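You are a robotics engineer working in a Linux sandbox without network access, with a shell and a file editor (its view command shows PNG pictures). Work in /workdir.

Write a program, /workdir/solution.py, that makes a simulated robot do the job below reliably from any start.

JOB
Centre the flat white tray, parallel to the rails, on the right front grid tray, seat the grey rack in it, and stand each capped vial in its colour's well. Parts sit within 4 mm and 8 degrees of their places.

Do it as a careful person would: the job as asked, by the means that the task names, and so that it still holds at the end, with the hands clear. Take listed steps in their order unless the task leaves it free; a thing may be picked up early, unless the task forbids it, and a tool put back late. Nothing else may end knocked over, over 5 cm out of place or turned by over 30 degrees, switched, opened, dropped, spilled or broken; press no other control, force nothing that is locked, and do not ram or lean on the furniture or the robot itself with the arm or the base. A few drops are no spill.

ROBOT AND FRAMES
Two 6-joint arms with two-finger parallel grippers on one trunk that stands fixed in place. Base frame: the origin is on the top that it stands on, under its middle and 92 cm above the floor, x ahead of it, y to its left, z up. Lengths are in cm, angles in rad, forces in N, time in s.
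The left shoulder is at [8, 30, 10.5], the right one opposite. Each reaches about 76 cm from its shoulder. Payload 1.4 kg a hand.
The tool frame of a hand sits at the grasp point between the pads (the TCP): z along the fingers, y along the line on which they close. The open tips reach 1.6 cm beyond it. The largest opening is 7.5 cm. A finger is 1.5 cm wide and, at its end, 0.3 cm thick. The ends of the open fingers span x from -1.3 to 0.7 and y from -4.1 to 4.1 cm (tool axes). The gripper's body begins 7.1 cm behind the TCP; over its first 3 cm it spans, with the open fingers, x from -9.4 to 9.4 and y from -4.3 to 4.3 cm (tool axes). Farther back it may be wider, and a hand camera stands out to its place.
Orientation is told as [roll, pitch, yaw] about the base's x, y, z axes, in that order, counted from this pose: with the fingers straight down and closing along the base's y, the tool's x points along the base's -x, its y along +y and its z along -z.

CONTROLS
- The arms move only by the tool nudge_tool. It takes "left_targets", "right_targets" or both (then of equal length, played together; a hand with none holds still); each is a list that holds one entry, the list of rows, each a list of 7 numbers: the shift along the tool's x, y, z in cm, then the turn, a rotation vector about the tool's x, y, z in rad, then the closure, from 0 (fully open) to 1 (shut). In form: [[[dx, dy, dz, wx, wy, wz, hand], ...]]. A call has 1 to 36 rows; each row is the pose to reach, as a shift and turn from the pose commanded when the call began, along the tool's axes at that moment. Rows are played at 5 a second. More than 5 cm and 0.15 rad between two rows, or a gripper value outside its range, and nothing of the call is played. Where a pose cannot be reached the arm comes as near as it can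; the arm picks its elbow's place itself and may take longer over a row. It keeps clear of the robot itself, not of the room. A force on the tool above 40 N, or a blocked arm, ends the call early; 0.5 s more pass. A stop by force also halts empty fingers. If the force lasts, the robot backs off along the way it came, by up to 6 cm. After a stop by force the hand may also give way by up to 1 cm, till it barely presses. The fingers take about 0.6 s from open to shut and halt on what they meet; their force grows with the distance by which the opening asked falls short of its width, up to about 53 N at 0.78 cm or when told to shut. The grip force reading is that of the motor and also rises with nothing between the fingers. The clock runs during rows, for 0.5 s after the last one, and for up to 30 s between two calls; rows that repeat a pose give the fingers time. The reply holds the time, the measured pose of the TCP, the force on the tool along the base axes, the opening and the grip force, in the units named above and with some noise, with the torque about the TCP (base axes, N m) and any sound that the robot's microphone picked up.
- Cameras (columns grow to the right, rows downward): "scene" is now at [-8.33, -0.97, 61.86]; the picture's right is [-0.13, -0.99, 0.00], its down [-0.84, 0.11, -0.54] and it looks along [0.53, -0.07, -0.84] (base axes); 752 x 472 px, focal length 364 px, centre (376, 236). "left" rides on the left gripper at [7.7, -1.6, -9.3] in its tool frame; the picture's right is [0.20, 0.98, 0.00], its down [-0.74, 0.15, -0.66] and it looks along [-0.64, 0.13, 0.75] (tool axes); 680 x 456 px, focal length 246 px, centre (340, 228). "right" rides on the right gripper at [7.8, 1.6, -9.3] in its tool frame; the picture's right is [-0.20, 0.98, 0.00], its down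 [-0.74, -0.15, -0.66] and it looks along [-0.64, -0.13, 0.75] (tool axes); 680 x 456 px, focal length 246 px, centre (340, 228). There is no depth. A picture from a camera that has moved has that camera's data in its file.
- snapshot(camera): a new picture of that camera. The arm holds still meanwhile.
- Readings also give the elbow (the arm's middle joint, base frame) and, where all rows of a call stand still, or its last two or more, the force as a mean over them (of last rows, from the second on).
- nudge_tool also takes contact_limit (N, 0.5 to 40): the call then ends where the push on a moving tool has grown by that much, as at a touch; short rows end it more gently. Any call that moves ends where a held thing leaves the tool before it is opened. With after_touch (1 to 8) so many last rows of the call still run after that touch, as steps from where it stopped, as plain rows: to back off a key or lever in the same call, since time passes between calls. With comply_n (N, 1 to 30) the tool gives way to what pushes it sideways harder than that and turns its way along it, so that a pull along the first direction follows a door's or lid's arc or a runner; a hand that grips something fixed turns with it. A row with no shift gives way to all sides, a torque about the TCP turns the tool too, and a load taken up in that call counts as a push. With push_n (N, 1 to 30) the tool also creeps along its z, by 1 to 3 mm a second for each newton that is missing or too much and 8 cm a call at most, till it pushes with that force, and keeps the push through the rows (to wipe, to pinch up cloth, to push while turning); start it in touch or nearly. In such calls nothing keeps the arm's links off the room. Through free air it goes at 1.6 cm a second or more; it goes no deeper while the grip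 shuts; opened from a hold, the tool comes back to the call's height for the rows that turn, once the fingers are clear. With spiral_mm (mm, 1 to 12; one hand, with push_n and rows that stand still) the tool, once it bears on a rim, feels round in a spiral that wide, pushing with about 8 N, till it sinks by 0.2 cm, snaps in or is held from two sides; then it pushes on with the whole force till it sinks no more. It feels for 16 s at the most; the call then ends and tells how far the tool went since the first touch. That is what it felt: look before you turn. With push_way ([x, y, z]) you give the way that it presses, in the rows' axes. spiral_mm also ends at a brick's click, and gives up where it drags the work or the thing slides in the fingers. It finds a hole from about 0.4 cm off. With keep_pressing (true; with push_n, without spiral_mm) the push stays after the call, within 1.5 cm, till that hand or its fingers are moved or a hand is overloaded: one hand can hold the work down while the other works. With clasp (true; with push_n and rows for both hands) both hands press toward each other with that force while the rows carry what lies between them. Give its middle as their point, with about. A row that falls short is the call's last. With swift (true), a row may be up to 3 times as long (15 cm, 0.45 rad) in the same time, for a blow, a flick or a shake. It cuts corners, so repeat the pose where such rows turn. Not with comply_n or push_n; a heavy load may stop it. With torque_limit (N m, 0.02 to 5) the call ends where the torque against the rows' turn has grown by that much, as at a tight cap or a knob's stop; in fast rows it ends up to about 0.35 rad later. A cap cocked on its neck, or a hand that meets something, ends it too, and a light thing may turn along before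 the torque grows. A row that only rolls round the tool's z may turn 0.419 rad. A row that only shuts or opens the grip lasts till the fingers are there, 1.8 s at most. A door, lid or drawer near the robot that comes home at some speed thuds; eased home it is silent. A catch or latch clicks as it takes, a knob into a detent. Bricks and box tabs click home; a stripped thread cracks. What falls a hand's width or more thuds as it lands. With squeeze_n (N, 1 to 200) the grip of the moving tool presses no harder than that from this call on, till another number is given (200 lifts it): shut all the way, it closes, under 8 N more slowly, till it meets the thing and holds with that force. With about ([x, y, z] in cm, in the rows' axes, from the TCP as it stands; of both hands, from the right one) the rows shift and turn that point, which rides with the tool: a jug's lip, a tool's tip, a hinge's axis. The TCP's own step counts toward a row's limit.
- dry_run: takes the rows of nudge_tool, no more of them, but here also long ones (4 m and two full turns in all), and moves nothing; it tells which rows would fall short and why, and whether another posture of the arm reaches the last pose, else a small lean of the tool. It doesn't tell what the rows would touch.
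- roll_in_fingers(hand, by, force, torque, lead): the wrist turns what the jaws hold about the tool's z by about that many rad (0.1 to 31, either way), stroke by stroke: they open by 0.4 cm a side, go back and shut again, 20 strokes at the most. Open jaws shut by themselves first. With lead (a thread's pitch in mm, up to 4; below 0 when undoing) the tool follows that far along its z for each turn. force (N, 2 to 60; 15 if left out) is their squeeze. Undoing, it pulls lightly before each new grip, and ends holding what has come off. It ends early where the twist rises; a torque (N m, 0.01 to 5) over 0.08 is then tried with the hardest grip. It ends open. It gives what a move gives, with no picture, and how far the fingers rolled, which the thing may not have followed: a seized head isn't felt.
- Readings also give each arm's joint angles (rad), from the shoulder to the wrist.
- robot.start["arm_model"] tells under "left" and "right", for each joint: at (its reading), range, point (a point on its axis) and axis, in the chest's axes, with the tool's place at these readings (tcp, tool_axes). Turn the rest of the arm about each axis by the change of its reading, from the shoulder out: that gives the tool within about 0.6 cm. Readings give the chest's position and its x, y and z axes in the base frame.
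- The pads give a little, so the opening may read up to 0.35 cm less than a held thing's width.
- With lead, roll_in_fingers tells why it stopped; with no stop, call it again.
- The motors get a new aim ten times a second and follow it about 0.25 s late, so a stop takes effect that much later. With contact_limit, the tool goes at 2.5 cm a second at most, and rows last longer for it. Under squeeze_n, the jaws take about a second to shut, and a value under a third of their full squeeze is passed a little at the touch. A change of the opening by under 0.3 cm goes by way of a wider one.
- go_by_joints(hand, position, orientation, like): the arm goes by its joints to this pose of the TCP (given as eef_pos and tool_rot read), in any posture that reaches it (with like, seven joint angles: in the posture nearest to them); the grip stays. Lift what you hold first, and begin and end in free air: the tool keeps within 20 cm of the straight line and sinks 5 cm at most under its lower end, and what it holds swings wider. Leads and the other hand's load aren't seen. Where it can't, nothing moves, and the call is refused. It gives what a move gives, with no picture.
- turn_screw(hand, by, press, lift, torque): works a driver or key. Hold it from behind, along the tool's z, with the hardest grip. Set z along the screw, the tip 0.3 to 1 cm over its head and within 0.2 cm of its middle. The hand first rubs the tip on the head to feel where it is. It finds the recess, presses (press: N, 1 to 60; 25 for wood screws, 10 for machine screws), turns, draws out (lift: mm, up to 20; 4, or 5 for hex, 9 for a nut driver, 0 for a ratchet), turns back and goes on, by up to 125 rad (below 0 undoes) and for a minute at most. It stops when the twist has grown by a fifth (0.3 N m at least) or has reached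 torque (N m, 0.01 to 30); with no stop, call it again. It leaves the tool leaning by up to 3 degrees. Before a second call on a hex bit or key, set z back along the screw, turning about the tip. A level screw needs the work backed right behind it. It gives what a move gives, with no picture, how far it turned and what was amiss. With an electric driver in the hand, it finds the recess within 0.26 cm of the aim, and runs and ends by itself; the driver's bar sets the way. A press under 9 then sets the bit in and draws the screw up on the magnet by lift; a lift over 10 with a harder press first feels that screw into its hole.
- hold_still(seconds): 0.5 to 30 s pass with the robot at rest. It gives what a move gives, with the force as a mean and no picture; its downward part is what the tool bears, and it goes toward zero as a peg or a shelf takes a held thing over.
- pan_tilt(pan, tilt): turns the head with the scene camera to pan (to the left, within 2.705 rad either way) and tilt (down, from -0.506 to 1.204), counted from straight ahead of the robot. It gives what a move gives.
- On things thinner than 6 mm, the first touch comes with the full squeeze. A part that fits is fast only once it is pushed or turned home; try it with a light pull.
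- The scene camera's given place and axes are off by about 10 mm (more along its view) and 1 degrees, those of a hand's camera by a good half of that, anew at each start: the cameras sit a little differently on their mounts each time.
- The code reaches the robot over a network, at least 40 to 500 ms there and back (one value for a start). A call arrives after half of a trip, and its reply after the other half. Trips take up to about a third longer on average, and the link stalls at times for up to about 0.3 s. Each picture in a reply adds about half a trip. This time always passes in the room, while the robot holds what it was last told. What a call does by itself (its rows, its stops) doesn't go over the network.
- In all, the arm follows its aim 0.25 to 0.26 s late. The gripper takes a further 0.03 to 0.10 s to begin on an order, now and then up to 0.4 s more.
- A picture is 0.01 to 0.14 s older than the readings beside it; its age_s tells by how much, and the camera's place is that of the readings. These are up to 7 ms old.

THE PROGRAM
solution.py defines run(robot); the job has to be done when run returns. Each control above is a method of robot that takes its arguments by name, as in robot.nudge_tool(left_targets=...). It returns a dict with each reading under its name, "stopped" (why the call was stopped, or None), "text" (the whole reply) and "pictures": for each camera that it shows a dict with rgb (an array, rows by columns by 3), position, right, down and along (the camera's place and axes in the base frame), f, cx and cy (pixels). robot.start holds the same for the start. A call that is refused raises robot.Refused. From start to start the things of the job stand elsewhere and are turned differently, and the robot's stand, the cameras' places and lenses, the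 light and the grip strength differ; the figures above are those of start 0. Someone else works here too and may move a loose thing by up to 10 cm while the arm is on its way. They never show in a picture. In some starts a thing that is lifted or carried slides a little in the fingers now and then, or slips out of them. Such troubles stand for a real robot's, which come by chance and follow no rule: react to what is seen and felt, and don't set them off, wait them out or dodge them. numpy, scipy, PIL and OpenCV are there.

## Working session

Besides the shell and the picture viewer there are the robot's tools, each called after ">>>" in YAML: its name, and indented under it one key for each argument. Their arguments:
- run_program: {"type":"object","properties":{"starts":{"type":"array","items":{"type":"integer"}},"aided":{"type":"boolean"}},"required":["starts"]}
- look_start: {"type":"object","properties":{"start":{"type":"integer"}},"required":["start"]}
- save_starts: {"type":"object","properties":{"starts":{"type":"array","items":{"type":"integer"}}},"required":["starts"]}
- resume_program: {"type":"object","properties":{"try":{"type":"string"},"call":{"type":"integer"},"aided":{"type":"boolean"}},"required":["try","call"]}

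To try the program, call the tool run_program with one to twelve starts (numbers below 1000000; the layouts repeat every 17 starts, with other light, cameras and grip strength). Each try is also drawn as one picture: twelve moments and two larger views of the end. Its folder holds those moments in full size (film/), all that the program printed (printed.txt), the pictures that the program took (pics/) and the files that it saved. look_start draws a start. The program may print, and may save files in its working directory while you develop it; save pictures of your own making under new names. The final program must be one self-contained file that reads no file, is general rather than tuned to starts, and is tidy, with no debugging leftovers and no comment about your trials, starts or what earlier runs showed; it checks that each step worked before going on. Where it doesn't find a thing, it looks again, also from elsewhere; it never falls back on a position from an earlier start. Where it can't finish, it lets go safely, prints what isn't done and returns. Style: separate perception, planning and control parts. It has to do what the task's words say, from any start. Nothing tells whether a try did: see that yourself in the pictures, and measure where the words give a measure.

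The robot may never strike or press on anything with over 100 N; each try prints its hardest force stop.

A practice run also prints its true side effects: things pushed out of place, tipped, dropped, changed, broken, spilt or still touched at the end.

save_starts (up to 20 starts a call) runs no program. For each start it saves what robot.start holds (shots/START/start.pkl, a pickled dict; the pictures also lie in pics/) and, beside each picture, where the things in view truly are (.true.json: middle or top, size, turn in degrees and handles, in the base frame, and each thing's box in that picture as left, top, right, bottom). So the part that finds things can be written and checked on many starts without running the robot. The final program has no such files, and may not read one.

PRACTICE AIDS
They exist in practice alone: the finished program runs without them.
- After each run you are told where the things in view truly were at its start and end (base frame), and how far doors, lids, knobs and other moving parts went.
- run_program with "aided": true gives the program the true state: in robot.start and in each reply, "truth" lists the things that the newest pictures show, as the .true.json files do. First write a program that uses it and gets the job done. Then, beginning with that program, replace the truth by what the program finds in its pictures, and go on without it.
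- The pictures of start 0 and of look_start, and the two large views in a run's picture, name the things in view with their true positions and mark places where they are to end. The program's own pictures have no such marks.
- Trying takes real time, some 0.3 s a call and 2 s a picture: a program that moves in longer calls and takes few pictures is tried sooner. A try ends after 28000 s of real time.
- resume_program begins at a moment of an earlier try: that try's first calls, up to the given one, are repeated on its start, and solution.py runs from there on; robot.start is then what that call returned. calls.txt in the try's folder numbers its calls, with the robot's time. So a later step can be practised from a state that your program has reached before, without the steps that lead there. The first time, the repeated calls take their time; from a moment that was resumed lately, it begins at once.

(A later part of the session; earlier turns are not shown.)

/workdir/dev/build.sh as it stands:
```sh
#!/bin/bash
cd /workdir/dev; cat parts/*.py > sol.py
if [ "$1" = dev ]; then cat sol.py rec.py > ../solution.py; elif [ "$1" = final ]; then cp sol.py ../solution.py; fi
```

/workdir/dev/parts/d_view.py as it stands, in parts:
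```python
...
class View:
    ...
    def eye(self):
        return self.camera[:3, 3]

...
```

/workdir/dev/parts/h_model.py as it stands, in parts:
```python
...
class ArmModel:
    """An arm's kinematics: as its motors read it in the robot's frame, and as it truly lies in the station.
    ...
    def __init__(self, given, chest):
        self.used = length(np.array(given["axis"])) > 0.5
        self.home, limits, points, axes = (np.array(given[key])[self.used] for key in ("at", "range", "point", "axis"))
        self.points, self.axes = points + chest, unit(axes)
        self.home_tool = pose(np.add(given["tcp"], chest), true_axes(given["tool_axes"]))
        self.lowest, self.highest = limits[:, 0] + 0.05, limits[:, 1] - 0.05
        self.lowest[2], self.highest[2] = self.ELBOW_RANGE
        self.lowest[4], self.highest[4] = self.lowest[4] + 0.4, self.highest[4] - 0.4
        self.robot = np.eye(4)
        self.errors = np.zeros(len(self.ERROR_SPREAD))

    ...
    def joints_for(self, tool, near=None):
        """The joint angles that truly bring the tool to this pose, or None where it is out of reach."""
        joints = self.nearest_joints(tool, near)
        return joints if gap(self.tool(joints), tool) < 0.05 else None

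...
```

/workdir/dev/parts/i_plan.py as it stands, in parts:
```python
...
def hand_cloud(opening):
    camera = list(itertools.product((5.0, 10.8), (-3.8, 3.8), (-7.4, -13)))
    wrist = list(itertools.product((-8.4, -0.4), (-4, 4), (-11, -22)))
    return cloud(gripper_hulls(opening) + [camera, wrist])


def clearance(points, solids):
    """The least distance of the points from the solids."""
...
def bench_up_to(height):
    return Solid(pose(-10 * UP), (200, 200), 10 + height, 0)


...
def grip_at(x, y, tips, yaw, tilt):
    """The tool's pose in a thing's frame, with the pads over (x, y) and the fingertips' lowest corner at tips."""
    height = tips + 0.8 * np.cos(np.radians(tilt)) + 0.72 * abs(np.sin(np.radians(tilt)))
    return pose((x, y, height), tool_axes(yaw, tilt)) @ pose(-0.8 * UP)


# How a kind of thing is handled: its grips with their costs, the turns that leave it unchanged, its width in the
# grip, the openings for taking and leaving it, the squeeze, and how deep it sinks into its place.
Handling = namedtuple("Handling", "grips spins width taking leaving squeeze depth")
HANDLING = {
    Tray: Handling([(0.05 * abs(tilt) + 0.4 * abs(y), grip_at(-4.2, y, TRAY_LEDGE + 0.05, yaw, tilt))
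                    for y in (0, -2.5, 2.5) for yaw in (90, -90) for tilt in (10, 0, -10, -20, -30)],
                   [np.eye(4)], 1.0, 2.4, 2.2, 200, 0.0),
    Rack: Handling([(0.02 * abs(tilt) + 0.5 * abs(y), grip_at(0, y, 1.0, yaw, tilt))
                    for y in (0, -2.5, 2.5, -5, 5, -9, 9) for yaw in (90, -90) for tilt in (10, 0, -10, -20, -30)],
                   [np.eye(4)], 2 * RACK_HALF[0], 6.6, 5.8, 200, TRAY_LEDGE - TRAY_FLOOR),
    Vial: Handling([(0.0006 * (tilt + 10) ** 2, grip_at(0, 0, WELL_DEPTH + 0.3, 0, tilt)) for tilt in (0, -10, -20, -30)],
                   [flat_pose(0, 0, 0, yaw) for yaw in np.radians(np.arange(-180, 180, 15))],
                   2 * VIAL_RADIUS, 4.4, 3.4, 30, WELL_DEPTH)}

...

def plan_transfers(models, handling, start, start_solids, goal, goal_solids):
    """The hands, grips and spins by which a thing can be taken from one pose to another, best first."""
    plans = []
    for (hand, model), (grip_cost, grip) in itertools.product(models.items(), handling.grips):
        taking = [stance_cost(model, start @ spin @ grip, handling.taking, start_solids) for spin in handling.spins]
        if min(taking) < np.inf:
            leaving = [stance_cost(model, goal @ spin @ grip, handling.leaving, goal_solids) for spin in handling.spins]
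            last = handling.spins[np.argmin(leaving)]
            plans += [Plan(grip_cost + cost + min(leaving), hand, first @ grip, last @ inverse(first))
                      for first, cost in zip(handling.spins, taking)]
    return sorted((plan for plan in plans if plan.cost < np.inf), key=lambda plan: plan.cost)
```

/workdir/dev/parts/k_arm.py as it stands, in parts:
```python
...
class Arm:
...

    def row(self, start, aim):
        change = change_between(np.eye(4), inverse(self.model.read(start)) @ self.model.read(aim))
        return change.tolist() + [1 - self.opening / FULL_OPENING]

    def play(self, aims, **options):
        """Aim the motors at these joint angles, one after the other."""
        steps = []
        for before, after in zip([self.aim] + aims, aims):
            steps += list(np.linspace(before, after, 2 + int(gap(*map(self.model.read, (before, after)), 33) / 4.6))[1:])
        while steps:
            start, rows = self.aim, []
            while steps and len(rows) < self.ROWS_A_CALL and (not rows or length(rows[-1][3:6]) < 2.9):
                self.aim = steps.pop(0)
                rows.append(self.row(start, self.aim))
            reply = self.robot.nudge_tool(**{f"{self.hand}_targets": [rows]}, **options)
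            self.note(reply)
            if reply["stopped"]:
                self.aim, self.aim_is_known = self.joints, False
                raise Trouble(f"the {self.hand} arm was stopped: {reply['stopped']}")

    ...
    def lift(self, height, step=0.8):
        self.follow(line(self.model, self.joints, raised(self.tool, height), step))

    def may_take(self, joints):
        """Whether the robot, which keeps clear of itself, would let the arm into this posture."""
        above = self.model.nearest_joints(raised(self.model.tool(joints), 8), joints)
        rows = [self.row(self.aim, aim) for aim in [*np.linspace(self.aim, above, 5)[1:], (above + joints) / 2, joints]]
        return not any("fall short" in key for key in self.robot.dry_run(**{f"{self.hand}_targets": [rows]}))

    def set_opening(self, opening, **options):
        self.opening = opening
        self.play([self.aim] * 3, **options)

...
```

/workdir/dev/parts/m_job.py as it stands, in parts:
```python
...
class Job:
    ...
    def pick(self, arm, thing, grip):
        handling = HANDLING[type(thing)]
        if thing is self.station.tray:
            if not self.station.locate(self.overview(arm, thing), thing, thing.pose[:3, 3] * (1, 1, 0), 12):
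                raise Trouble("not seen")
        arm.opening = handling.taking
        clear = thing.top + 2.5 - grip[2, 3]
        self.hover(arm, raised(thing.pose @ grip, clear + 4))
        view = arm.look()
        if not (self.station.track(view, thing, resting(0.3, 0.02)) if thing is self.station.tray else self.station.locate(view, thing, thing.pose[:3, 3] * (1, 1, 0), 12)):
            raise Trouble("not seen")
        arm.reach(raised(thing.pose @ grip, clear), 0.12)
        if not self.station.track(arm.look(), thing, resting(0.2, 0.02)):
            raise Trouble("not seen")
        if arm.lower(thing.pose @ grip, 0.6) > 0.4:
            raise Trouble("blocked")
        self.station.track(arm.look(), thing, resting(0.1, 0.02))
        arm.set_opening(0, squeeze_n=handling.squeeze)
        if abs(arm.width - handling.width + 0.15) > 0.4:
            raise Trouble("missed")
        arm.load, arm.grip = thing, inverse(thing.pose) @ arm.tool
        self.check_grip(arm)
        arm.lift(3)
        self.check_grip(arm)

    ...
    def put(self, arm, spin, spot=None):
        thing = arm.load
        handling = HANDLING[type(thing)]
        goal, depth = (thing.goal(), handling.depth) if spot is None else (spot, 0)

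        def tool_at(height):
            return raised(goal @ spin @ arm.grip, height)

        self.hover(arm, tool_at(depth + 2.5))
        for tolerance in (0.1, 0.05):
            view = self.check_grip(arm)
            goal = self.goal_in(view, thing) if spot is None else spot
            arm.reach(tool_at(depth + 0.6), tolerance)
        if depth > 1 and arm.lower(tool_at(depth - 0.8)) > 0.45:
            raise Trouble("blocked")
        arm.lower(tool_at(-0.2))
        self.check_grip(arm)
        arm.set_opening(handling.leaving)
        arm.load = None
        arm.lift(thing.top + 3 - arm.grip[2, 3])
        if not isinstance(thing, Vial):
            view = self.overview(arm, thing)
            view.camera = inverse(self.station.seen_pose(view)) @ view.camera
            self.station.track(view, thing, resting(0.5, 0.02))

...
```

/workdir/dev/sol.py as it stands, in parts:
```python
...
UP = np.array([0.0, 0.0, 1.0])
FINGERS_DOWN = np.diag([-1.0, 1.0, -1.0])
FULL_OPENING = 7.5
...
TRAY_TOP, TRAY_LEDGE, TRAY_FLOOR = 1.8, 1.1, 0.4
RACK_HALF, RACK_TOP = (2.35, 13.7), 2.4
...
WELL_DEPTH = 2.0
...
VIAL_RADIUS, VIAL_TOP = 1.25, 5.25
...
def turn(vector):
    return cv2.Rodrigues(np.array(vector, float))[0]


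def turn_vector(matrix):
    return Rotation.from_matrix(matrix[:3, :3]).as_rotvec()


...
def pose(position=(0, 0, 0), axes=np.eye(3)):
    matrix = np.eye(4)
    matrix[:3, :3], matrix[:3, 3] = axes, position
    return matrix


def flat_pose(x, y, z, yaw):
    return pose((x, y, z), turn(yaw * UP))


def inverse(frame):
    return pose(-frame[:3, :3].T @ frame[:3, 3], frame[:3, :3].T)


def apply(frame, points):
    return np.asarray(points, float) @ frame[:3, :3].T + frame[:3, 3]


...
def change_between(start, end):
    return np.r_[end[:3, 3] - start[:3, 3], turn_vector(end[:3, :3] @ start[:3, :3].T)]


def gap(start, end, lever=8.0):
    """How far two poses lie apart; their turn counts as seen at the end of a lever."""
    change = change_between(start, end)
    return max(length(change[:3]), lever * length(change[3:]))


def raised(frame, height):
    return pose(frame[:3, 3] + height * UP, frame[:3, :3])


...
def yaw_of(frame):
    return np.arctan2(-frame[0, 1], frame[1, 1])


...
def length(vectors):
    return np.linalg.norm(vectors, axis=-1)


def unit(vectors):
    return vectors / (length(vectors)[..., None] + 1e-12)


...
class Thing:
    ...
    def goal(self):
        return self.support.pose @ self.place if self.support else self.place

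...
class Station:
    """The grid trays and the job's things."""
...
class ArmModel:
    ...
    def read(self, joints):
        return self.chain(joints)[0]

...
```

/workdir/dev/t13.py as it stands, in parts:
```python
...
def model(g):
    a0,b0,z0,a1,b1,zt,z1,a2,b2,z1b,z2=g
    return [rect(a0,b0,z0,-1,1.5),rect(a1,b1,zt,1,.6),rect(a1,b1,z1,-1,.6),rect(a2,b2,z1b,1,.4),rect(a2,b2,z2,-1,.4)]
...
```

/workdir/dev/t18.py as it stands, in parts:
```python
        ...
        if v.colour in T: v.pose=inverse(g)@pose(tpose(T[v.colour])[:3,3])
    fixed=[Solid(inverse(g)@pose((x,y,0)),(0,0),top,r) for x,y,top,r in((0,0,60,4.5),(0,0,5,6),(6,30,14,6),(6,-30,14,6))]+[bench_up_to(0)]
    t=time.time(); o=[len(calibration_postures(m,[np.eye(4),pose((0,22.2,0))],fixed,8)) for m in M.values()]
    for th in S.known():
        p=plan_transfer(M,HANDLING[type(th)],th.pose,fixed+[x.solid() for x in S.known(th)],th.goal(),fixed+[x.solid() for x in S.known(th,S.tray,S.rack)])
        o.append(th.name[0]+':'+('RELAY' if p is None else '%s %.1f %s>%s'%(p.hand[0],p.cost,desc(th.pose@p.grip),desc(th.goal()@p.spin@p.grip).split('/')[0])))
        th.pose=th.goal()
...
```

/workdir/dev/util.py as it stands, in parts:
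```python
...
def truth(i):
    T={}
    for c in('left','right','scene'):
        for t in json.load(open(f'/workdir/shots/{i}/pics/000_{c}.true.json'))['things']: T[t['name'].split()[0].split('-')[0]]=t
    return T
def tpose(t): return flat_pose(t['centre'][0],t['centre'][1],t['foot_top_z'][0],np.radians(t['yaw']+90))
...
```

View /workdir/pics/a.png

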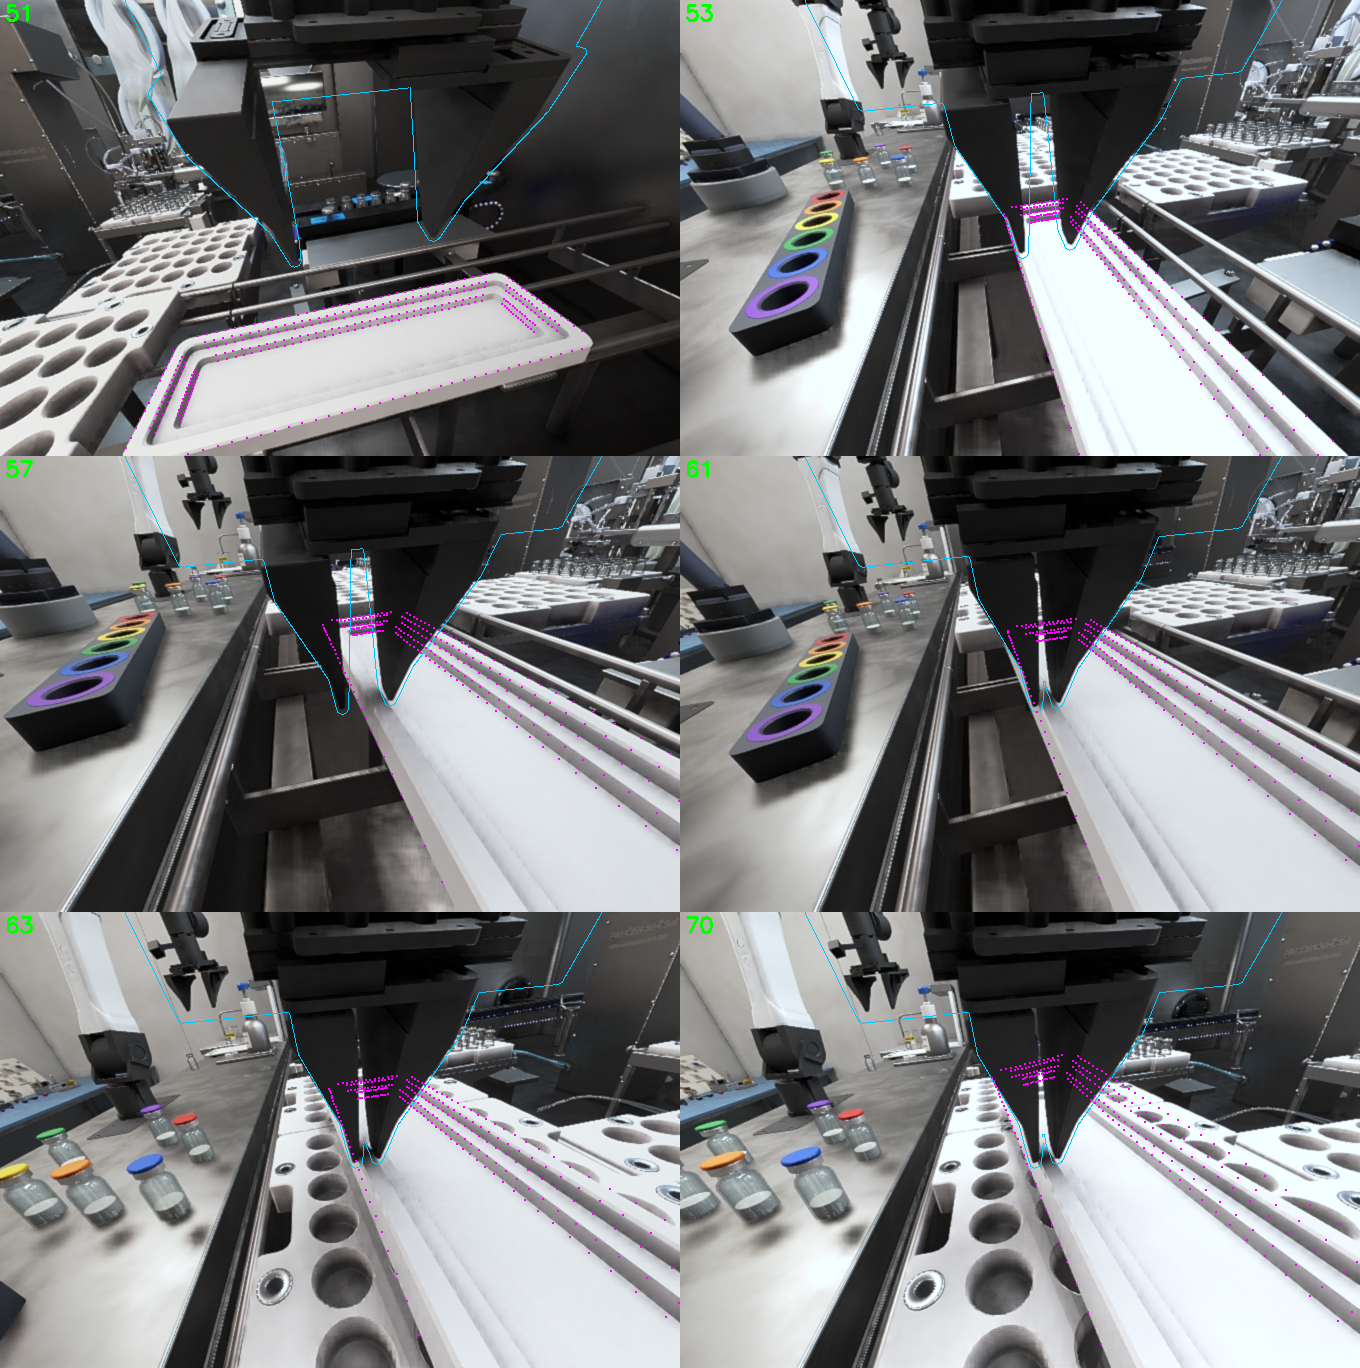

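```bash
cd /workdir/dev; python - <<'E'
p='/workdir/dev/parts/i_plan.py'; s=open(p).read()
s=s.replace("grip_at(-4.2, y, TRAY_LEDGE + 0.05, yaw, tilt))\n                    for y in (0, -2.5, 2.5)","grip_at(0, y, TRAY_LEDGE, yaw, tilt))\n                    for y in (0, -2.5, 2.5, -5, 5)")
s=s.replace("[np.eye(4)], 1.0, 2.4, 2.2, 200, 0.0)","[np.eye(4)], 6.85, 5.8, FULL_OPENING, 5.8, 200, 0.0)").replace("2 * RACK_HALF[0], 6.6, 5.8","2 * RACK_HALF[0], 6.6, 0, 5.8").replace("2 * VIAL_RADIUS, 4.4, 3.4","2 * VIAL_RADIUS, 4.4, 0, 3.4").replace("taking leaving squeeze","taking holding leaving squeeze")
open(p,'w').write(s)
p='/workdir/dev/parts/m_job.py'; s=open(p).read()
s=s.replace("arm.set_opening(0, squeeze","arm.set_opening(handling.holding, squeeze")
open(p,'w').write(s)
p='/workdir/dev/parts/k_arm.py'; s=open(p).read()
a=s.index('    def row('); b=s.index('            reply = self.robot.nudge')
s=s[:a]+'''    def rows(self, aims):
        """The rows that lead from the present aim through these joint angles; their turn may pass half a circle."""
        start, rows, before = inverse(self.model.read(self.aim)), [], np.zeros(3)
        for aim in aims:
            change = change_between(np.eye(4), start @ self.model.read(aim))
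            before = min(change[3:], change[3:] - 2 * np.pi * unit(change[3:]), key=lambda way: length(way - before))
            rows.append(np.r_[change[:3], before, 1 - self.opening / FULL_OPENING].tolist())
        return rows

    def play(self, aims, **options):
        """Aim the motors at these joint angles, one after the other."""
        steps = []
        for before, after in zip([self.aim] + aims, aims):
            steps += list(np.linspace(before, after, 2 + int(gap(*map(self.model.read, (before, after)), 33) / 4.6))[1:])
        while steps:
            rows = list(itertools.takewhile(lambda row: length(row[3:6]) < 2.9, self.rows(steps[:self.ROWS_A_CALL])))
            self.aim, steps = steps[len(rows) - 1], steps[len(rows):]
'''+s[b:]
s=s.replace("rows = [self.row(self.aim, aim) for aim in [*np.linspace(self.aim, above, 5)[1:], (above + joints) / 2, joints]]","rows = self.rows([*np.linspace(self.aim, above, 9)[1:], (above + joints) / 2, joints])")
open(p,'w').write(s)
E
bash build.sh dev
```

```text
(no output)
```

>>> run_program:
  starts: [2]
  aided: true

```text
start 2: the program ran to its end; ended at 192 s after 59 calls; force stops 0; side effects: sample rack is still touched; picture: runs/009_start2/film.png
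truly, at the start (base frame, cm): flat white tray middle [46.3, -37.0, 0.9], turned -90.0 degrees; grey sample rack middle [21.0, -21.2, 1.2], turned -73.0 degrees; green-capped vial middle [9.7, 9.7, 2.6], turned -121.0 degrees; red-capped vial middle [25.6, 6.6, 2.6], turned 57.0 degrees; purple-capped vial middle [19.0, 12.8, 2.6], turned -117.0 degrees; yellow-capped vial middle [13.7, 0.9, 2.6], turned -125.0 degrees; blue-capped vial middle [26.1, -2.0, 2.6], turned -105.0 degrees; orange-capped vial middle [19.7, -0.6, 2.6], turned -61.0 degrees; lane stop peg middle [37.0, 40.5, 0.8], slid to 0.0 (shut 0.0, open 2.5); left grid tray middle [46.6, 14.6, 1.4], turned -90.0 degrees; central grid tray middle [46.6, -7.6, 1.4], turned -90.0 degrees; glass vial middle [64.3, 33.1, 1.9], turned -151.0 degrees; glass vial middle [64.3, 36.3, 1.9], turned 172.0 degrees; glass vial middle [64.3, 39.6, 1.9], turned 135.0 degrees; glass vial middle [67.9, 33.1, 1.9], turned 71.0 degrees; glass vial middle [67.9, 36.3, 1.9], turned 34.0 degrees
truly, at the end (base frame, cm): flat white tray middle [46.3, -37.0, 0.9], turned -90.0 degrees; grey sample rack middle [46.1, -36.4, 4.6], turned -90.0 degrees; green-capped vial middle [9.7, 9.7, 2.6], turned -121.0 degrees; red-capped vial middle [25.6, 6.6, 2.6], turned 57.0 degrees; purple-capped vial middle [19.0, 12.8, 2.6], turned -117.0 degrees; yellow-capped vial middle [13.7, 0.9, 2.6], turned -125.0 degrees; blue-capped vial middle [26.1, -2.0, 2.6], turned -105.0 degrees; orange-capped vial middle [19.7, -0.6, 2.6], turned -61.0 degrees; central grid tray middle [46.6, -7.6, 1.4], turned -90.0 degrees; main switch middle [25.2, -57.5, 7.1], turned to 60.0 degrees (shut 0.0, open 60.0); lane stop peg middle [37.0,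 40.5, 0.8], slid to 0.0 (shut 0.0, open 2.5); infeed switch middle [17.8, -57.5, 7.1], turned to 0.0 degrees (shut 0.0, open 60.0); side grid tray middle [71.6, -12.9, -0.3], turned -90.0 degrees; fill button middle [25.2, -66.0, 6.8], slid to -0.0 (shut 0.0, open 0.4); stoppered vial middle [81.7, -39.4, 0.1], turned 124.0 degrees; stoppered vial middle [81.7, -42.7, 0.1], turned -162.0 degrees
truly, parts that move: lane stop peg slides from 0 (shut) to 25 (open) mm: 0 at the start, 0 to 0 on the way, 0 at the end; main switch turns from 0 (shut) to 60 (open) degrees: 60 at the start, 60 to 60 on the way, 60 at the end; infeed switch turns from 0 (shut) to 60 (open) degrees: 0 at the start, 0 to 0 on the way, 0 at the end; fill button slides from 0 (shut) to 4 (open) mm: -0 at the start, -0 to -0 on the way, -0 at the end; outfeed switch turns from 0 (shut) to 60 (open) degrees: 0 at the start, 0 to 0 on the way, 0 at the end; turntable switch turns from 0 (shut) to 60 (open) degrees: 0 at the start, 0 to 0 on the way, 0 at the end
[0.48 2.08 1.21 1.   1.81 0.98 1.74 1.01 0.59]
[1.63 0.36 1.87 0.52 1.97 1.07 1.53 1.22 2.43]
Traceback (most recent call last):
  File "solution.py", line 1321, in run
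    try: _run(robot)
         ~~~~^^^^^^^
  File "solution.py", line 1267, in run
    Job(robot).do()
    ~~~~~~~~~~~~~^^
  File "solution.py", line 1261, in do
    self.put(arm, plan.spin)
    ~~~~~~~~^^^^^^^^^^^^^^^^
  File "solution.py", line 1306, in g
    r = f(self, *a, **k)
  File "solution.py", line 1237, in put
    goal = self.goal_in(view, thing) if spot is None else spot
           ~~~~~~~~~~~~^^^^^^^^^^^^^
  File "solution.py", line 1223, in goal_in
    raise Trouble("grid not seen")
<run_path>.Trouble: grid not seen
```

```bash
cd /workdir; cat $(ls -d runs/* | tail -1)/trace.txt | cut -c1-150 | sed -n 10,85p
```

```text
47   may_take True [ 0.68 -0.15  2.37  1.06  1.59 -1.27]
47 pick right grey rack ==========
49   fit grey rack [-31.02  -9.39   0.04  -0.21  -0.05  16.54] 227 1.0 true [-31.1  -9.3] foot 0.0 yaw 17.0 tilt 0
50   reach 0.12 [-0.02 -0.02 -0.06] bias [  3. -10.  -3.   5.   2.  -1.]
51   fit grey rack [-30.94  -9.14   0.03  -0.21  -0.12  16.48] 275 1.0 true [-31.1  -9.3] foot 0.0 yaw 17.0 tilt 0
52   lower [0.02 0.04 0.05] z 2.63 [0.6, 1.6, 0.4]
53   fit grey rack [-30.89  -9.02  -0.02  -0.06  -0.18  16.57] 266 1.0 true [-31.1  -9.3] foot 0.0 yaw 17.0 tilt 0
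54   set_opening 0 4.69 53.5
55   fit grey rack [-30.88  -9.03  -0.02   0.03  -0.39  16.58] 236 1.0 true [-31.2  -9.3] foot 0.0 yaw 17.0 tilt 0
57   fit grey rack [-30.94  -9.19   2.88   0.15  -0.51  16.46] 214 1.0 true [-31.1  -9.3] foot 2.8 yaw 17.0 tilt 0
57 put right ----
59   fit grey rack [ -0.43 -29.15   3.44   0.44   0.45  -0.04] 250 0.99 true [ -0.5 -28.8] foot 3.3 yaw 0.0 tilt 1
59   seen_pose False
```

```bash
cd /workdir/dev; head -9 ../runs/009*/trace.txt | cut -c1-150; sed -i 's/p=plan_transfer(\(.*\))$/p=next(iter(plan_transfers(\1)),None)/; s/(0,0,60,4.5),(0,0,5,6),(6,30,14,6),(6,-30,14,6)/(0,0,60,3.5),(0,0,5,5.5),(6,30,14,4.8),(6,-30,14,4.8)/; s/for th in S.known():/for th in S.known()[:int(sys.argv[1])]:/' t18.py; sed -i "s/'%s %.1f %s>%s'%(p.hand\[0\],p.cost,/'%s %.1f y%.0f %s>%s'%(p.hand[0],p.cost,p.grip[1,3],/" t18.py; python t18.py 2
```

```text
7   fit white tray [ -0.37 -29.41   0.02  -0.08   0.02  -0.05] 288 0.96 true [ -0.3 -29.4] foot 0.0 yaw 0.0 tilt 0
7   fit white tray [ -0.37 -29.41   0.02  -0.04   0.02  -0.01] 288 0.96 true [ -0.3 -29.4] foot 0.0 yaw 0.0 tilt 0
7   fit white tray [ -0.37 -29.41   0.02  -0.09   0.01  -0.08] 288 0.96 true [ -0.3 -29.4] foot 0.0 yaw 0.0 tilt 0
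7   fit white tray [ -0.38 -29.4    0.03  -0.07   0.02  -0.03] 288 0.96 true [ -0.3 -29.4] foot 0.0 yaw 0.0 tilt 0
7   fit grey rack [-25.65 -13.66   0.03  -0.14  -0.06  16.8 ] 336 1.0 true [-25.6 -13.6] foot 0.0 yaw 17.0 tilt 0
26   learn [0.5 2.1 1.2 1.  1.8 1.  1.7 1.  0.6] [-1.27  0.48  0.11] [ 0.1 -0.7  0.8  0.1  0.6  0.2 -0.3  1.3 -2. ]
26   learn [0.5 2.1 1.2 1.  1.8 1.  1.7 1.  0.6] [-1.27  0.48  0.11] [ 0.1 -0.7  0.8  0.1  0.6  0.2 -0.3  1.3 -2. ]
46   learn [1.4 0.7 2.  1.1 1.4 1.  1.9] [-3.1   0.43 -1.39] [-0.5 -1.1 -1.2  1.   0.4 -2.5 -4.2 -1.9  4.2]
46   learn [1.6 0.4 1.9 0.5 2.  1.1 1.5 1.2 2.4] [-3.04  0.5  -1.43] [-0.5 -1.1 -1.2  0.9  0.2 -2.3 -4.4 -2.   4.2]
0 | 8 | 8 | w:r 1.1 y0 -90/0>-90 | g:r 1.5 y-0 94/-20>90 | 2
1 | 8 | 8 | w:r 0.5 y0 -90/0>-90 | g:r 0.8 y0 -95/0>-90 | 2
2 | 8 | 8 | w:r 1.1 y0 -90/0>-90 | g:r 1.3 y-0 107/-20>90 | 2
3 | 8 | 8 | w:r 2.0 y-0 90/-30>90 | g:r 1.6 y-0 104/-30>90 | 2
4 | 8 | 8 | w:r 2.0 y-0 90/-30>90 | g:r 1.6 y-0 93/-30>90 | 2
5 | 8 | 8 | w:r 0.6 y0 -90/0>-90 | g:r 1.7 y-0 90/-10>90 | 2
6 | 8 | 8 | w:r 2.0 y0 -90/-30>-90 | g:r 0.8 y0 -73/0>-90 | 2
7 | 8 | 8 | w:r 1.1 y0 -90/0>-90 | g:r 1.3 y-0 79/-20>90 | 2
8 | 8 | 8 | w:r 0.6 y0 -90/0>-90 | g:r 1.0 y0 -102/0>-90 | 2
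9 | 8 | 8 | w:r 2.0 y-0 90/-30>90 | g:r 2.0 y-0 82/-30>90 | 2
10 | 8 | 8 | w:r 4.8 y-5 90/-30>90 | g:l 1.2 y0 -86/-20>-90 | 2
11 | 8 | 8 | w:r 0.5 y0 -90/0>-90 | g:r 2.2 y-3 -85/10>-90 | 2
12 | 8 | 8 | w:r 0.6 y0 -90/0>-90 | g:r 0.9 y0 -90/0>-90 | 3
13 | 8 | 8 | w:r 0.5 y0 -90/0>-90 | g:r 1.0 y0 -104/0>-90 | 2
14 | 8 | 8 | w:r 0.5 y0 -90/0>-90 | g:r 0.9 y0 -105/0>-90 | 3
15 | 8 | 8 | w:r 2.0 y0 -90/-30>-90 | g:r 0.8 y0 -69/0>-90 | 2
16 | 8 | 8 | w:r 4.8 y-5 90/-30>90 | g:l 1.2 y0 -120/-20>-90 | 2
```

```bash
cd /workdir/dev; python - <<'E'
p='/workdir/dev/parts/i_plan.py'; s=open(p).read()
a=s.index('# How a kind of thing is handled'); b=s.index('def plan_transfers')
s=s[:a]+'''def grips_across(tips):
    """Grips across a long thing, with their costs."""
    return [(0.03 * abs(tilt) + 0.4 * abs(y), grip_at(0, y, tips, yaw, tilt))
            for y in (0, -2.5, 2.5, -5, 5, -8, 8, -11, 11) for yaw in (90, -90) for tilt in range(-40, 21, 10)]


def grips_around(tips):
    """Grips on a vial, with their costs."""
    return [(0.0006 * (tilt + 5) ** 2, grip_at(0, 0, tips, 0, tilt)) for tilt in (0, -10, -20, -30)]


# How a kind of thing is handled: its grips, the turns that leave it unchanged, the opening at which the fingers meet
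# it, the openings for taking, holding and leaving it, the squeeze, how far the hand must rise to be clear of it, and
# how deep it sinks into its place. The tray is too wide to be pinched, so the fingers spread inside its rim.
Handling = namedtuple("Handling", "grips spins width taking holding leaving squeeze rise depth")
HANDLING = {
    Tray: Handling(grips_across(TRAY_LEDGE), [np.eye(4)], 6.85, 5.8, FULL_OPENING, 5.8, 200, 1.6, 0.0),
    Rack: Handling(grips_across(1.0), [np.eye(4)], 2 * RACK_HALF[0], 6.6, 0, 5.8, 200, 2.3, TRAY_LEDGE - TRAY_FLOOR),
    Vial: Handling(grips_around(WELL_DEPTH + 0.3), [flat_pose(0, 0, 0, yaw) for yaw in np.radians(range(0, 360, 15))],
                   2 * VIAL_RADIUS, 4.4, 0, 3.4, 30, 3.8, WELL_DEPTH)}

Plan = namedtuple("Plan", "cost hand grip spin")


def stance_cost(model, tool, opening, rise, solids):
    """How awkward it is to work with the tool at this pose; infinite where it cannot be done."""
    room = clearance(apply(tool, hand_cloud(opening)), solids)
    low = model.joints_for(tool) if room > 0.3 else None
    high = model.joints_for(raised(tool, rise), low) if low is not None else None
    if high is None:
        return np.inf
    margins = np.minimum(high - model.lowest, model.highest - high)
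    return 3 * max(0, 1.5 - room) ** 2 + 10 * np.square(np.maximum(0, (0.2, 0.2, 0.45, 0.2, 0.2, 0.2) - margins)).sum()


'''+s[b:]
s=s.replace("handling.taking, start_solids) for spin in handling.spins]","handling.taking, handling.rise, start_solids)\n                  for spin in handling.spins]").replace("handling.leaving, goal_solids) for spin in handling.spins]","handling.leaving, handling.rise, goal_solids)\n                       for spin in handling.spins]")
open(p,'w').write(s)
p='/workdir/dev/parts/h_model.py'; s=open(p).read()
s=s.replace("self.home, limits, points, axes = (np.array(given[key])[self.used] for key in (\"at\", \"range\", \"point\", \"axis\"))","self.home, ends, points, axes = (np.array(given[key])[self.used] for key in (\"at\", \"range\", \"point\", \"axis\"))").replace("        self.lowest, self.highest = limits[:, 0] + 0.05, limits[:, 1] - 0.05\n","        self.stops = ends[:, 0] + 0.01, ends[:, 1] - 0.01\n        self.lowest, self.highest = ends[:, 0] + 0.035, ends[:, 1] - 0.035\n")
open(p,'w').write(s)
p='/workdir/dev/parts/k_arm.py'; s=open(p).read()
s=s.replace("        steps = []\n","        aims, steps = list(np.clip(aims, *self.model.stops)), []\n")
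open(p,'w').write(s)
p='/workdir/dev/parts/m_job.py'; s=open(p).read()
s=s.replace("clear = thing.top + 2.5 - grip[2, 3]","clear = handling.rise").replace("arm.lift(thing.top + 3 - arm.grip[2, 3])","arm.lift(handling.rise + 0.5)")
open(p,'w').write(s)
E
bash build.sh dev; cat > t22.py <<'E'
from util import *
rng=np.random.default_rng(int(sys.argv[1]))
def desc(T):
    yaw=yaw_of(T); R=FINGERS_DOWN@turn(-yaw*UP)@T[:3,:3]; return '%d/%d'%(round(np.degrees(yaw)),round(np.degrees(turn_vector(R)[1])))
for i in (0,3,5,6,10,14):
  o=[]
  for k in range(7):
    T=truth(i); st=start(i); g=pose(tpose(T['central'])[:3,3]); S=Station(); M={}
    for h in('right',): M[h]=ArmModel(st['arm_model'][h],st['chest position']); M[h].robot=inverse(g); M[h].errors[6:12]=rng.normal(0,1,6)*[.015,.015,.025,.055,.04,.055]; M[h].errors[3:6]=rng.normal(0,.012,3)+(0,-.012,0)
    th=S.tray; th.pose=inverse(g)@tpose(T['flat'])
    p=next(iter(plan_transfers(M,HANDLING[type(th)],th.pose,[bench_up_to(0)],th.goal(),[bench_up_to(0)])),None)
    o.append('RELAY' if p is None else 'y%.0f %s'%(p.grip[1,3],desc(th.pose@p.grip)))
  print(i,*o,sep=' | ',flush=True)
E
python t22.py 1
```

```text
0 | y0 -90/0 | y-0 -90/10 | y0 -90/0 | y0 -90/0 | y0 -90/0 | y0 -90/0 | y0 -90/0
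3 | y-0 90/-20 | y-0 90/-20 | y-0 90/-20 | y-0 90/-30 | y-0 -90/10 | y-0 -90/10 | y-0 90/-30
5 | y0 -90/0 | y0 -90/0 | y0 -90/0 | y-0 90/-10 | y0 -90/0 | y0 -90/0 | y0 90/0
6 | y0 -90/-30 | y0 -90/-30 | y0 -90/-30 | y0 -90/-30 | y0 -90/-30 | y0 -90/-30 | y0 -90/-30
10 | y-1 90/-40 | y-1 90/-40 | y-1 90/-40 | y-1 90/-40 | y-1 90/-40 | y-1 90/-40 | y-1 90/-40
14 | y0 -90/0 | y0 -90/0 | y0 90/0 | y0 -90/0 | y0 -90/0 | y0 -90/0 | y0 -90/0
```

>>> run_program:
  starts: [2]
  aided: true

```text
start 2: the program ran to its end; ended at 192 s after 58 calls; force stops 0; side effects: flat tray is still touched; picture: runs/010_start2/film.png
truly, at the start (base frame, cm): flat white tray middle [46.3, -37.0, 0.9], turned -90.0 degrees; grey sample rack middle [21.0, -21.2, 1.2], turned -73.0 degrees; green-capped vial middle [9.7, 9.7, 2.6], turned -121.0 degrees; red-capped vial middle [25.6, 6.6, 2.6], turned 57.0 degrees; purple-capped vial middle [19.0, 12.8, 2.6], turned -117.0 degrees; yellow-capped vial middle [13.7, 0.9, 2.6], turned -125.0 degrees; blue-capped vial middle [26.1, -2.0, 2.6], turned -105.0 degrees; orange-capped vial middle [19.7, -0.6, 2.6], turned -61.0 degrees; lane stop peg middle [37.0, 40.5, 0.8], slid to 0.0 (shut 0.0, open 2.5); left grid tray middle [46.6, 14.6, 1.4], turned -90.0 degrees; central grid tray middle [46.6, -7.6, 1.4], turned -90.0 degrees; glass vial middle [64.3, 33.1, 1.9], turned -151.0 degrees; glass vial middle [64.3, 36.3, 1.9], turned 172.0 degrees; glass vial middle [64.3, 39.6, 1.9], turned 135.0 degrees; glass vial middle [67.9, 33.1, 1.9], turned 71.0 degrees; glass vial middle [67.9, 36.3, 1.9], turned 34.0 degrees
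truly, at the end (base frame, cm): flat white tray middle [46.3, -37.0, 0.9], turned -90.0 degrees; grey sample rack middle [21.0, -21.2, 1.2], turned -73.0 degrees; green-capped vial middle [9.7, 9.7, 2.6], turned -121.0 degrees; red-capped vial middle [25.6, 6.6, 2.6], turned 57.0 degrees; purple-capped vial middle [19.0, 12.8, 2.6], turned -117.0 degrees; yellow-capped vial middle [13.7, 0.9, 2.6], turned -125.0 degrees; blue-capped vial middle [26.1, -2.0, 2.6], turned -105.0 degrees; orange-capped vial middle [19.7, -0.6, 2.6], turned -61.0 degrees; central grid tray middle [46.6, -7.6, 1.4], turned -90.0 degrees; main switch middle [25.2, -57.5, 7.1], turned to 60.0 degrees (shut 0.0, open 60.0); lane stop peg middle [37.0, 40.5, 0.8], slid to 0.0 (shut 0.0, open 2.5); side grid tray middle [71.6, -12.9, -0.3], turned -90.0 degrees; infeed switch middle [17.8, -57.5, 7.1], turned to 0.0 degrees (shut 0.0, open 60.0); rubber stopper middle [81.7, -39.4, 2.3], turned 124.0 degrees; stoppered vial middle [81.7, -39.4, 0.1], turned 124.0 degrees; stoppered vial middle [81.7, -42.7, 0.1], turned -162.0 degrees
truly, parts that move: lane stop peg slides from 0 (shut) to 25 (open) mm: 0 at the start, 0 to 0 on the way, 0 at the end; main switch turns from 0 (shut) to 60 (open) degrees: 60 at the start, 60 to 60 on the way, 60 at the end; infeed switch turns from 0 (shut) to 60 (open) degrees: 0 at the start, 0 to 0 on the way, 0 at the end; fill button slides from 0 (shut) to 4 (open) mm: -0 at the start, -0 to -0 on the way, -0 at the end; outfeed switch turns from 0 (shut) to 60 (open) degrees: 0 at the start, 0 to 0 on the way, 0 at the end; turntable switch turns from 0 (shut) to 60 (open) degrees: 0 at the start, 0 to 0 on the way, 0 at the end
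[0.84 1.28 2.78 1.33 1.57 1.36 0.76 1.08 0.64]
[0.6  2.04 1.93 0.74 1.75 1.59 2.72 1.13 2.3 ]
Traceback (most recent call last):
  File "solution.py", line 1331, in run
    try: _run(robot)
         ~~~~^^^^^^^
  File "solution.py", line 1277, in run
    Job(robot).do()
    ~~~~~~~~~~~~~^^
  File "solution.py", line 1270, in do
    self.pick(arm, thing, plan.grip)
    ~~~~~~~~~^^^^^^^^^^^^^^^^^^^^^^^
  File "solution.py", line 1316, in g
    r = f(self, *a, **k)
  File "solution.py", line 1214, in pick
    self.check_grip(arm)
    ~~~~~~~~~~~~~~~^^^^^
  File "solution.py", line 1222, in check_grip
    raise Trouble("not seen in hand")
<run_path>.Trouble: not seen in hand
```

```bash
cd /workdir; cat $(ls -d runs/* | tail -1)/trace.txt | cut -c1-150 | sed -n 10,85p | sed 's/  */ /g'
```

```text
47 may_take True [-0.3 0.78 1.18 1.35 1.43 1.18]
47 pick right white tray ==========
48 set_opening 7.5 7.52 0.1
50 fit white tray [ -0.44 -29.62 -0.04 0.16 -0.42 -0. ] 348 0.99 true [ -0.3 -29.4] foot 0.0 yaw 0.0 tilt 0
50 fit white tray [ -0.44 -29.62 -0.04 0.15 -0.42 -0.01] 348 0.99 true [ -0.3 -29.4] foot 0.0 yaw 0.0 tilt 0
50 fit white tray [ -0.55 -31.16 0.09 0. -0. -0.11] 284 0.8 true [ -0.3 -29.4] foot 0.0 yaw 0.0 tilt 0
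50 fit white tray [ -0.44 -29.62 -0.04 0.17 -0.42 0.01] 348 0.99 true [ -0.3 -29.4] foot 0.0 yaw 0.0 tilt 0
52 fit white tray [ -0.29 -29.54 0.02 0. -0.4 -0.14] 143 0.72 true [ -0.3 -29.4] foot 0.0 yaw 0.0 tilt 0
53 reach 0.12 [ 0.07 -0.07 -0.03] bias [ 2. -0. -2. 4. 1. -3.]
54 fit white tray [ -0.22 -29.58 0.01 -0.02 -0.42 -0.34] 131 0.65 true [ -0.3 -29.4] foot 0.0 yaw 0.0 tilt 0
55 lower [ 0.01 -0.06 0.01] z 2.81 [0.2, 0.0, -0.6]
56 fit white tray [ -0.18 -29.57 -0.02 -0.18 -0.48 -0.35] 98 0.59 true [ -0.3 -29.4] foot 0.0 yaw 0.0 tilt 0
57 set_opening 7.5 6.48 0.0
58 fit white tray [ -0.2 -29.47 0.03 -0.32 -1.39 -0.25] 101 0.59 true [ -0.3 -29.4] foot 0.0 yaw 0.0 tilt 0
```

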